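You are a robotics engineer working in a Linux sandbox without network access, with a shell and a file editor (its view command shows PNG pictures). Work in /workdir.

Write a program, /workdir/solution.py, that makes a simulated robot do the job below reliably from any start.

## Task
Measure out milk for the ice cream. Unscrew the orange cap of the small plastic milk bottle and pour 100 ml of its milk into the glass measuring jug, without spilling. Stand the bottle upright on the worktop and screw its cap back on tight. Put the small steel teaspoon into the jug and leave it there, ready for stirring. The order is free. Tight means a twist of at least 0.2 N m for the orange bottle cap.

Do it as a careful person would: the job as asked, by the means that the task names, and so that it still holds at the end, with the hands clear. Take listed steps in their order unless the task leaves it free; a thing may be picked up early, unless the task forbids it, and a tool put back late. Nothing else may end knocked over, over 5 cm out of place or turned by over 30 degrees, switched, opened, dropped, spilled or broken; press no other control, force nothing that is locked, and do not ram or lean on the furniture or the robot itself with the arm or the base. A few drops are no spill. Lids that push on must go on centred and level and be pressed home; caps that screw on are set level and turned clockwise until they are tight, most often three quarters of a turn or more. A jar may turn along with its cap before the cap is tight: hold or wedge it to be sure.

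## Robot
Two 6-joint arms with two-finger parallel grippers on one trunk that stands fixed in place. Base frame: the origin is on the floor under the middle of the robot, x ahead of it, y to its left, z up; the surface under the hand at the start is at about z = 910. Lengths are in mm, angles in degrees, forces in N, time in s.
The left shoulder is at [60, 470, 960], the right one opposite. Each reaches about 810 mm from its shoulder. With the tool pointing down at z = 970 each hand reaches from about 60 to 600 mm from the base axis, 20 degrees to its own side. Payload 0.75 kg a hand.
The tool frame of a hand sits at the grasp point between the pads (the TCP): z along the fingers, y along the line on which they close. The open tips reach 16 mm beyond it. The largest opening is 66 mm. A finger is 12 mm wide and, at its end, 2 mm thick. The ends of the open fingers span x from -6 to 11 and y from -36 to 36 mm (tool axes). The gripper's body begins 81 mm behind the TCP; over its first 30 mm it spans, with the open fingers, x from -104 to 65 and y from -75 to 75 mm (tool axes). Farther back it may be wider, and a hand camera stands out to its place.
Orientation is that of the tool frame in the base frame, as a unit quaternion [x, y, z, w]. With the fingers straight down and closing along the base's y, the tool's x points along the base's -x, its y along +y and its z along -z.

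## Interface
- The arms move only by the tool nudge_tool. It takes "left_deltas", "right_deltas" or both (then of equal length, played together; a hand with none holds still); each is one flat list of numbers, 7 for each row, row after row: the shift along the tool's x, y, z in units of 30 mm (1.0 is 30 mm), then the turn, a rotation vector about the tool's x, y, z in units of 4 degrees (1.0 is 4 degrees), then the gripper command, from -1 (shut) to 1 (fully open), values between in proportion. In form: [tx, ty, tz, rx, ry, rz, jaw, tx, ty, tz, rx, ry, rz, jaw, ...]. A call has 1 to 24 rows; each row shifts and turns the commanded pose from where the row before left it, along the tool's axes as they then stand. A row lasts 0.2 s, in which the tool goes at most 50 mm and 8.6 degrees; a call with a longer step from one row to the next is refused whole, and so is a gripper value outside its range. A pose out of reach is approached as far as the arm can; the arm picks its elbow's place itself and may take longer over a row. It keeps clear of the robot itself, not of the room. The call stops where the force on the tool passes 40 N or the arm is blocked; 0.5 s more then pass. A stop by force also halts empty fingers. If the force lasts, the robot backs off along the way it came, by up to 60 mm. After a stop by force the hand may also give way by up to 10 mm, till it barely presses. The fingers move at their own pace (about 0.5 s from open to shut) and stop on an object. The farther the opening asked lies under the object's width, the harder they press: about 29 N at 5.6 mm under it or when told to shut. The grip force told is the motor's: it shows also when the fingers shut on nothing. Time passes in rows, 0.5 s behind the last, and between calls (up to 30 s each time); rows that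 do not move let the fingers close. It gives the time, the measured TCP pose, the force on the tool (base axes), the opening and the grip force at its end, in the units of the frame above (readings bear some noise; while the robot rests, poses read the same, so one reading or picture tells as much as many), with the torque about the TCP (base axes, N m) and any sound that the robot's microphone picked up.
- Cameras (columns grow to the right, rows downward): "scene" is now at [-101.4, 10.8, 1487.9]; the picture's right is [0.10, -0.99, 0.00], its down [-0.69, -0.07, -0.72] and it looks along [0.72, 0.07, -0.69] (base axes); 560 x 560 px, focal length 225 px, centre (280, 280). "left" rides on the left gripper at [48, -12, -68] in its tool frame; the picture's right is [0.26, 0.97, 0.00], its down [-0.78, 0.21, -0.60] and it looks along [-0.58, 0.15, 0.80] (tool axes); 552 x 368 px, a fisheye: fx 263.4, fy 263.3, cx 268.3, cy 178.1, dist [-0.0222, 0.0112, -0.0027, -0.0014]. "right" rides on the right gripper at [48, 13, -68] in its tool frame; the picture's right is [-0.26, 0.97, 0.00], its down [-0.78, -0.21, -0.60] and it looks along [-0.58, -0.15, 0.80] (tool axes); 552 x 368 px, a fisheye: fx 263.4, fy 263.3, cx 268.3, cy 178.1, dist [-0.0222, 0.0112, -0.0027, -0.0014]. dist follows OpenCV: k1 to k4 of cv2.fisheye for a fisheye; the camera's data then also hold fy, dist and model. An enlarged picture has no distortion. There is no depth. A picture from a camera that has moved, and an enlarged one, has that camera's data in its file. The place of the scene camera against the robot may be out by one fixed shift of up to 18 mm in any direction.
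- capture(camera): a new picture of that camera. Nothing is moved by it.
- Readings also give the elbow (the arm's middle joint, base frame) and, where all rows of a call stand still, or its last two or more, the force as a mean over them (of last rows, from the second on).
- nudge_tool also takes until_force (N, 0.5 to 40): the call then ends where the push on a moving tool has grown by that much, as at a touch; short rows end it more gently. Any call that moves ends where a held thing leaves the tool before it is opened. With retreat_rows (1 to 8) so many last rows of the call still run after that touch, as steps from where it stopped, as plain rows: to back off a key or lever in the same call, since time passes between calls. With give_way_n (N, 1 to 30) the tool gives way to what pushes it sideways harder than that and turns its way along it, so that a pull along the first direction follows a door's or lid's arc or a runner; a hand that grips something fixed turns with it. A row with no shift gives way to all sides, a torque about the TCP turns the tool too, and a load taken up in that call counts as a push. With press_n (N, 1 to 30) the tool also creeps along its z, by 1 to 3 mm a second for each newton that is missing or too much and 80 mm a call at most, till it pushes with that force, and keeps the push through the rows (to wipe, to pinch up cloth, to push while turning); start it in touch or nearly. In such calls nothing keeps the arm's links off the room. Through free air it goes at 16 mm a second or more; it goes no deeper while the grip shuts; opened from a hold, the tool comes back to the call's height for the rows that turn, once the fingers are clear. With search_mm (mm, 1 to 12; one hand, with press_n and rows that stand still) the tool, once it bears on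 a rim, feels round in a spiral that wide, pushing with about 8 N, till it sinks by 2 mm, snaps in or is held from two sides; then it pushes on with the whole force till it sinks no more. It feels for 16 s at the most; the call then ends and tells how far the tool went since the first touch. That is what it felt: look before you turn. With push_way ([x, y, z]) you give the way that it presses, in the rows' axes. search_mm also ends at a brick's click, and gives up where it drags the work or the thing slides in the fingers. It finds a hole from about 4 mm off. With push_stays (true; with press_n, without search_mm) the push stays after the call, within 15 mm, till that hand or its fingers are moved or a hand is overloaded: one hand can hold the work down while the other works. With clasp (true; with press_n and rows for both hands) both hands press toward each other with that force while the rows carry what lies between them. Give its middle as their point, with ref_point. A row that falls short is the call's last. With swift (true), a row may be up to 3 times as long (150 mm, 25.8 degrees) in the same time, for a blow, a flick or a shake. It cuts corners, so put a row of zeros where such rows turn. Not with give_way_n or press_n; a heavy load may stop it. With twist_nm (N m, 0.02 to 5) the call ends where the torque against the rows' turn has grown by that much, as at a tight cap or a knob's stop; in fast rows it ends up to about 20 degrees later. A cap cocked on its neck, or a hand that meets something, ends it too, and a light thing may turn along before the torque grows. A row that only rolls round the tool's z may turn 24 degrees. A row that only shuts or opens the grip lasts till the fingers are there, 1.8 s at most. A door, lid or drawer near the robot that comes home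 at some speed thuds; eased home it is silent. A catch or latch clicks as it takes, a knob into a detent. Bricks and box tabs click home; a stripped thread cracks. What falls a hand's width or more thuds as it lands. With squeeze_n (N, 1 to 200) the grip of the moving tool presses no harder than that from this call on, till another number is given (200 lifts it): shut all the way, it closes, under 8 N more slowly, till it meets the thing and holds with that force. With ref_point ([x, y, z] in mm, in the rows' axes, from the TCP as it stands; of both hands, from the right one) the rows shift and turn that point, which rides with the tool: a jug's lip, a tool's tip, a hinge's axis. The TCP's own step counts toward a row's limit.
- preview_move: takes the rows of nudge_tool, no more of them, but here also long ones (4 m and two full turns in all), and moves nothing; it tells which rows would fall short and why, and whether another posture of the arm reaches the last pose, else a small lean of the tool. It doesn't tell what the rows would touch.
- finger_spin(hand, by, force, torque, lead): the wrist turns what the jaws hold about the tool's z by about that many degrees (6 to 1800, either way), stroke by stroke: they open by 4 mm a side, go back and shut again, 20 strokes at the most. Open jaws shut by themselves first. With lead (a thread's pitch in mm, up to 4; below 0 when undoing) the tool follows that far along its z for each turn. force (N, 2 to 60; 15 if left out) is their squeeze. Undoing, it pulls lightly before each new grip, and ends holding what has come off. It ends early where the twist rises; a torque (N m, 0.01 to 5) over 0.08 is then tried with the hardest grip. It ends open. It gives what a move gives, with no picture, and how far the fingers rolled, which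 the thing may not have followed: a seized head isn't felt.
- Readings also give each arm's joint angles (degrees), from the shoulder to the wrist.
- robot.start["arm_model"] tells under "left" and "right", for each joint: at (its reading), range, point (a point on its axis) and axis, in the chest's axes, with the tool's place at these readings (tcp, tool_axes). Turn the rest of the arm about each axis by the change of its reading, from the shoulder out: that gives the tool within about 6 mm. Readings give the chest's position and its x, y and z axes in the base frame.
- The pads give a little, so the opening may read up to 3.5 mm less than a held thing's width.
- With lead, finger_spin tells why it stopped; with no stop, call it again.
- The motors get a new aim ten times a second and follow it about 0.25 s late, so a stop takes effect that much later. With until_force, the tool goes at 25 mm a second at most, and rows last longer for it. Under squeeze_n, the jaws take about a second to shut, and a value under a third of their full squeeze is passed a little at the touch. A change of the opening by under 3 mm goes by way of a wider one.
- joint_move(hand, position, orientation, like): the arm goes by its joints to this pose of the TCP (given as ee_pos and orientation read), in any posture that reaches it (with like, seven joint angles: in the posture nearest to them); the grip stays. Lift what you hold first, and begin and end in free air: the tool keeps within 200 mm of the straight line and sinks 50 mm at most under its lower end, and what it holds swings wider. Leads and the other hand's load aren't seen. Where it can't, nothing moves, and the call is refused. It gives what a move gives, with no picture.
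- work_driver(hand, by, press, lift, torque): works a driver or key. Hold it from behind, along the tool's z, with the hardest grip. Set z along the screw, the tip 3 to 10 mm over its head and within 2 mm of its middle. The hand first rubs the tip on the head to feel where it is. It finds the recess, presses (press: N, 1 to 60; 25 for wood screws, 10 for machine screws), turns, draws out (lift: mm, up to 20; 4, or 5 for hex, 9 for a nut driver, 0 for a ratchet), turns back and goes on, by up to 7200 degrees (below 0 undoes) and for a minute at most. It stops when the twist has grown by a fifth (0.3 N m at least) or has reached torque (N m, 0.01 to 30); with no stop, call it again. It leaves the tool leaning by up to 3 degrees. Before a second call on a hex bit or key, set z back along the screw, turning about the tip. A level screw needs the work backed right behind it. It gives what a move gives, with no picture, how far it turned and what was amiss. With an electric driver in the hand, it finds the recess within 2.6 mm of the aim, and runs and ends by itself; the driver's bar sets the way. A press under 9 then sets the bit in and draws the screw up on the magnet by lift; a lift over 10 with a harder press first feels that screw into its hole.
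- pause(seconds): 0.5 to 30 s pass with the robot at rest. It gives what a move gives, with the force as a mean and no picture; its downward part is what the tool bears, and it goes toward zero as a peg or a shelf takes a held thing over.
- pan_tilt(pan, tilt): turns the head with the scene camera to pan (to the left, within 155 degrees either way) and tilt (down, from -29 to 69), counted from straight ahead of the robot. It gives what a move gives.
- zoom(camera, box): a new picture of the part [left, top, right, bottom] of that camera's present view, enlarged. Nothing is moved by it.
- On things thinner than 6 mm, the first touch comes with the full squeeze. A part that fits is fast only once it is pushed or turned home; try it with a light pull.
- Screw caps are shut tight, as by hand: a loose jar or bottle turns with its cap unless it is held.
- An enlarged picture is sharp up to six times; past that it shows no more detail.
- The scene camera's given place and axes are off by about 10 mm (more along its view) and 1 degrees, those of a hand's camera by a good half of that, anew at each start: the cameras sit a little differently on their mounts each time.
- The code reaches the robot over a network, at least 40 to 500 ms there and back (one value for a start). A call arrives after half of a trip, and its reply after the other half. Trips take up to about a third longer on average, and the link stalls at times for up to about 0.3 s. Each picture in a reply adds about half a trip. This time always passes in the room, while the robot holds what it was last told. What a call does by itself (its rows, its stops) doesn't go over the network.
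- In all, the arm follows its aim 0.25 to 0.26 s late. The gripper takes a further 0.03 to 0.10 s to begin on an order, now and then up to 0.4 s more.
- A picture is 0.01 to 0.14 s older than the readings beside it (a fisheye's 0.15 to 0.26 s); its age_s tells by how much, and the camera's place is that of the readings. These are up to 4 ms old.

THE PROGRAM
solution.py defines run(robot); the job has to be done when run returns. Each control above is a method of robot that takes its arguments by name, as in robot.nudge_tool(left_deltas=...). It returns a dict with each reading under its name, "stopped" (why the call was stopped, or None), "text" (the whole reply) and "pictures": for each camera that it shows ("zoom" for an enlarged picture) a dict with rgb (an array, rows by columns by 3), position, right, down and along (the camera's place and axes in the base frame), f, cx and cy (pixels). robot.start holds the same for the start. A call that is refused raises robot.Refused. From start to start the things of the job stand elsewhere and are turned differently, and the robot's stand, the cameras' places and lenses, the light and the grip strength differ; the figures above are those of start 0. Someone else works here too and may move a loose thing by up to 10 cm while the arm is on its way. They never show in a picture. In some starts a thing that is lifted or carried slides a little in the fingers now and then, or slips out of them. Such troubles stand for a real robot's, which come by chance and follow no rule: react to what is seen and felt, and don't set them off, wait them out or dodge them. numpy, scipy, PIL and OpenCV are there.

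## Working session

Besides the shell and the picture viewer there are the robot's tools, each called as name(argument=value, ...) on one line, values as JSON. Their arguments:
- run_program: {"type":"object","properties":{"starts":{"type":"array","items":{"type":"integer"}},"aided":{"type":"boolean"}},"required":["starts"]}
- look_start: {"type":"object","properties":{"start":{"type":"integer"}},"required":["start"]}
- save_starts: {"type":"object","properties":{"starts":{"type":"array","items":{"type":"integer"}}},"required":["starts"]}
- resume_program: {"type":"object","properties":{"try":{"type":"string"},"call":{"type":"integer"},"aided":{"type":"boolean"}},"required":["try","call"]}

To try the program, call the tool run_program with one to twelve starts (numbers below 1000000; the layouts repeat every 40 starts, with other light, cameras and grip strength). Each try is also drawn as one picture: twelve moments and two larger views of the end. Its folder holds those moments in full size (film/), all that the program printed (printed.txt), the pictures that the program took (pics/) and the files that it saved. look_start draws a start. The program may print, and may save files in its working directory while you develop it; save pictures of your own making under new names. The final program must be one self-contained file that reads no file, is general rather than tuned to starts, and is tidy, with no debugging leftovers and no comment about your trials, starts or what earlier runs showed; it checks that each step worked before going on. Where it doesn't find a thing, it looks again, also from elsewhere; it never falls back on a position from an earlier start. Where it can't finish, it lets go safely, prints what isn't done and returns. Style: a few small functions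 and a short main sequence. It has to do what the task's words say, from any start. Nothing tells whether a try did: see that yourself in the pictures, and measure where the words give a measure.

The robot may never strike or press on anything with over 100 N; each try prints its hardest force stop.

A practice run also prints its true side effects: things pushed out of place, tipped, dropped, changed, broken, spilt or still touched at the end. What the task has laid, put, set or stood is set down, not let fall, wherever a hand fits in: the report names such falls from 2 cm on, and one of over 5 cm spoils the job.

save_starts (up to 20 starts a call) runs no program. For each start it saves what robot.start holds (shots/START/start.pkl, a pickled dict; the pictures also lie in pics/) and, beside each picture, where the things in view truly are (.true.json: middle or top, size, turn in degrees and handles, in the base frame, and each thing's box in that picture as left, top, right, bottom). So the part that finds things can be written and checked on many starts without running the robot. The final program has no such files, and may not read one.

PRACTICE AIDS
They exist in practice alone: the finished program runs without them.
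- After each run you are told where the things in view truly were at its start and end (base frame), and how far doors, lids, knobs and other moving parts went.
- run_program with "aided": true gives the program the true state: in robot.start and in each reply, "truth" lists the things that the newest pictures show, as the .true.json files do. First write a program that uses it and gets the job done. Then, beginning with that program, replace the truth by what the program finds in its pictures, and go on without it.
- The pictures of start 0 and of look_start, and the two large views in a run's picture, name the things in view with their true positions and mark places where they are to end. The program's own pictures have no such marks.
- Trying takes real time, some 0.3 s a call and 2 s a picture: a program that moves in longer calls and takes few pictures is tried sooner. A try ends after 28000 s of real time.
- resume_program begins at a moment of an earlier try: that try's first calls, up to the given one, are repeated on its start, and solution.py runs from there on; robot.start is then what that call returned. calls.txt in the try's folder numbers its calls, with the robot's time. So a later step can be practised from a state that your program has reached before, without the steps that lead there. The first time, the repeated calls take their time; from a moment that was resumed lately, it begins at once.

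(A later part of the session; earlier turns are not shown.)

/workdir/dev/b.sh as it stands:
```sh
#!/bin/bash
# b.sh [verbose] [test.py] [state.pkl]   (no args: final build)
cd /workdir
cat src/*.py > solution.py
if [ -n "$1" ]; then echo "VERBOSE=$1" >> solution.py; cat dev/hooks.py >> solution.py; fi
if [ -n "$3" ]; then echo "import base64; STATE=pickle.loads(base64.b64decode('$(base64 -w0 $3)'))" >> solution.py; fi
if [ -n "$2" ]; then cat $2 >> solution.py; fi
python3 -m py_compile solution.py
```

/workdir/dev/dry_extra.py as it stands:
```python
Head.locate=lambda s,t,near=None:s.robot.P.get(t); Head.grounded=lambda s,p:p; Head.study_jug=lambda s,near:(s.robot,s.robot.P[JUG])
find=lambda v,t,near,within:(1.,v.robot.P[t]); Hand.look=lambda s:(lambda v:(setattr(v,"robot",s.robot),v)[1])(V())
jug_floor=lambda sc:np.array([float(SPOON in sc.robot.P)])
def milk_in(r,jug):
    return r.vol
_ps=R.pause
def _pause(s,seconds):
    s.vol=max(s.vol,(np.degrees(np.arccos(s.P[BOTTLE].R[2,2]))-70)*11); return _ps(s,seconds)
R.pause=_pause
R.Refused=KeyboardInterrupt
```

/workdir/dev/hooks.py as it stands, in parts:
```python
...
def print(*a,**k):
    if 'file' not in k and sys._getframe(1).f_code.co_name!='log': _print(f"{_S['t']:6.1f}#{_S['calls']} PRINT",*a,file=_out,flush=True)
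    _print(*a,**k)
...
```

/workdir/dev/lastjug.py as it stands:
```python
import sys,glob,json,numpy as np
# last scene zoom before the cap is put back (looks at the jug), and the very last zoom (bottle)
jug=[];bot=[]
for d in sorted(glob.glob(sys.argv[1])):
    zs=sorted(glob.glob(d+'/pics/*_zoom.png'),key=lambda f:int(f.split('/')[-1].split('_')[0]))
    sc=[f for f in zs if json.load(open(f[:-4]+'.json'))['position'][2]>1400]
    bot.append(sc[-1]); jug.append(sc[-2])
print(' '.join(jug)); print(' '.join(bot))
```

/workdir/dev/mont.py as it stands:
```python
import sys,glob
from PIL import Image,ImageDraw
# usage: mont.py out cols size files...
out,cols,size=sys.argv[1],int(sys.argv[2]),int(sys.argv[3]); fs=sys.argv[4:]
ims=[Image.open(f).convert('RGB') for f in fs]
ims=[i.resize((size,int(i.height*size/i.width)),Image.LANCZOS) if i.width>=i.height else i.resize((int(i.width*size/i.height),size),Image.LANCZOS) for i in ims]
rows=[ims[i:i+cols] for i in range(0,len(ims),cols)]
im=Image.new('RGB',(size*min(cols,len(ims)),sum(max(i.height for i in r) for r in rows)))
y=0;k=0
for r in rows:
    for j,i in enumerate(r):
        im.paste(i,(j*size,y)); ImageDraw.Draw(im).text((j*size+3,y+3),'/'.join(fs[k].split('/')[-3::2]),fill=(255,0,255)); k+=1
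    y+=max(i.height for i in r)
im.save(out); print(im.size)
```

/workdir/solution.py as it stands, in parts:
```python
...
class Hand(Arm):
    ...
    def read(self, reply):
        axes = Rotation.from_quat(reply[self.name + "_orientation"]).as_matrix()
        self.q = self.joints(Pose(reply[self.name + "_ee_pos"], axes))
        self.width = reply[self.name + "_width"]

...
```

```bash
cd /workdir; dev/b.sh; wc -l solution.py; awk 'length>120' solution.py; grep -nE "open\(|truth|pickle|start [0-9]|trial|debug|VERBOSE|log\(\"" solution.py; python3 -m pyflakes solution.py 2>&1 | head; python3 - <<'EOF'
import ast,re
s=open('/workdir/solution.py').read(); t=ast.parse(s)
names=[n.name for n in ast.walk(t) if isinstance(n,(ast.FunctionDef,ast.ClassDef))]+[x.id for n in t.body if isinstance(n,ast.Assign) for g in n.targets for x in ast.walk(g) if isinstance(x,ast.Name)]
print('unused',[n for n in names if len(re.findall(r'\b'+n+r'\b',s))<2 and not n.startswith('__')])
print('longest',sorted(((n.end_lineno-n.lineno+1,n.name) for n in ast.walk(t) if isinstance(n,ast.FunctionDef)),reverse=True)[:5])
EOF
python3 dev/dry.py - "[0,15,26,35]"; cp solution.py dev/final_v2.py
```

```text
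1364 solution.py
python3.13: No module named pyflakes
unused ['run']
longest [(25, 'fit'), (23, 'set_cap_on'), (22, 'send'), (22, 'dose'), (21, 'spoon_plan')]
The jug holds 96 ml.
All done.
0 133 339 {'arms': '13@screw_on'} 
The jug holds 97 ml.
All done.
15 160 382 {'jug': '4@lift_bottle', 'arms': '13@screw_on'} 
The jug holds 96 ml.
All done.
26 154 358 {'arms': '14@screw_on'} 
The jug holds 96 ml.
All done.
35 157 370 {'arms': '13@screw_on'} 
```

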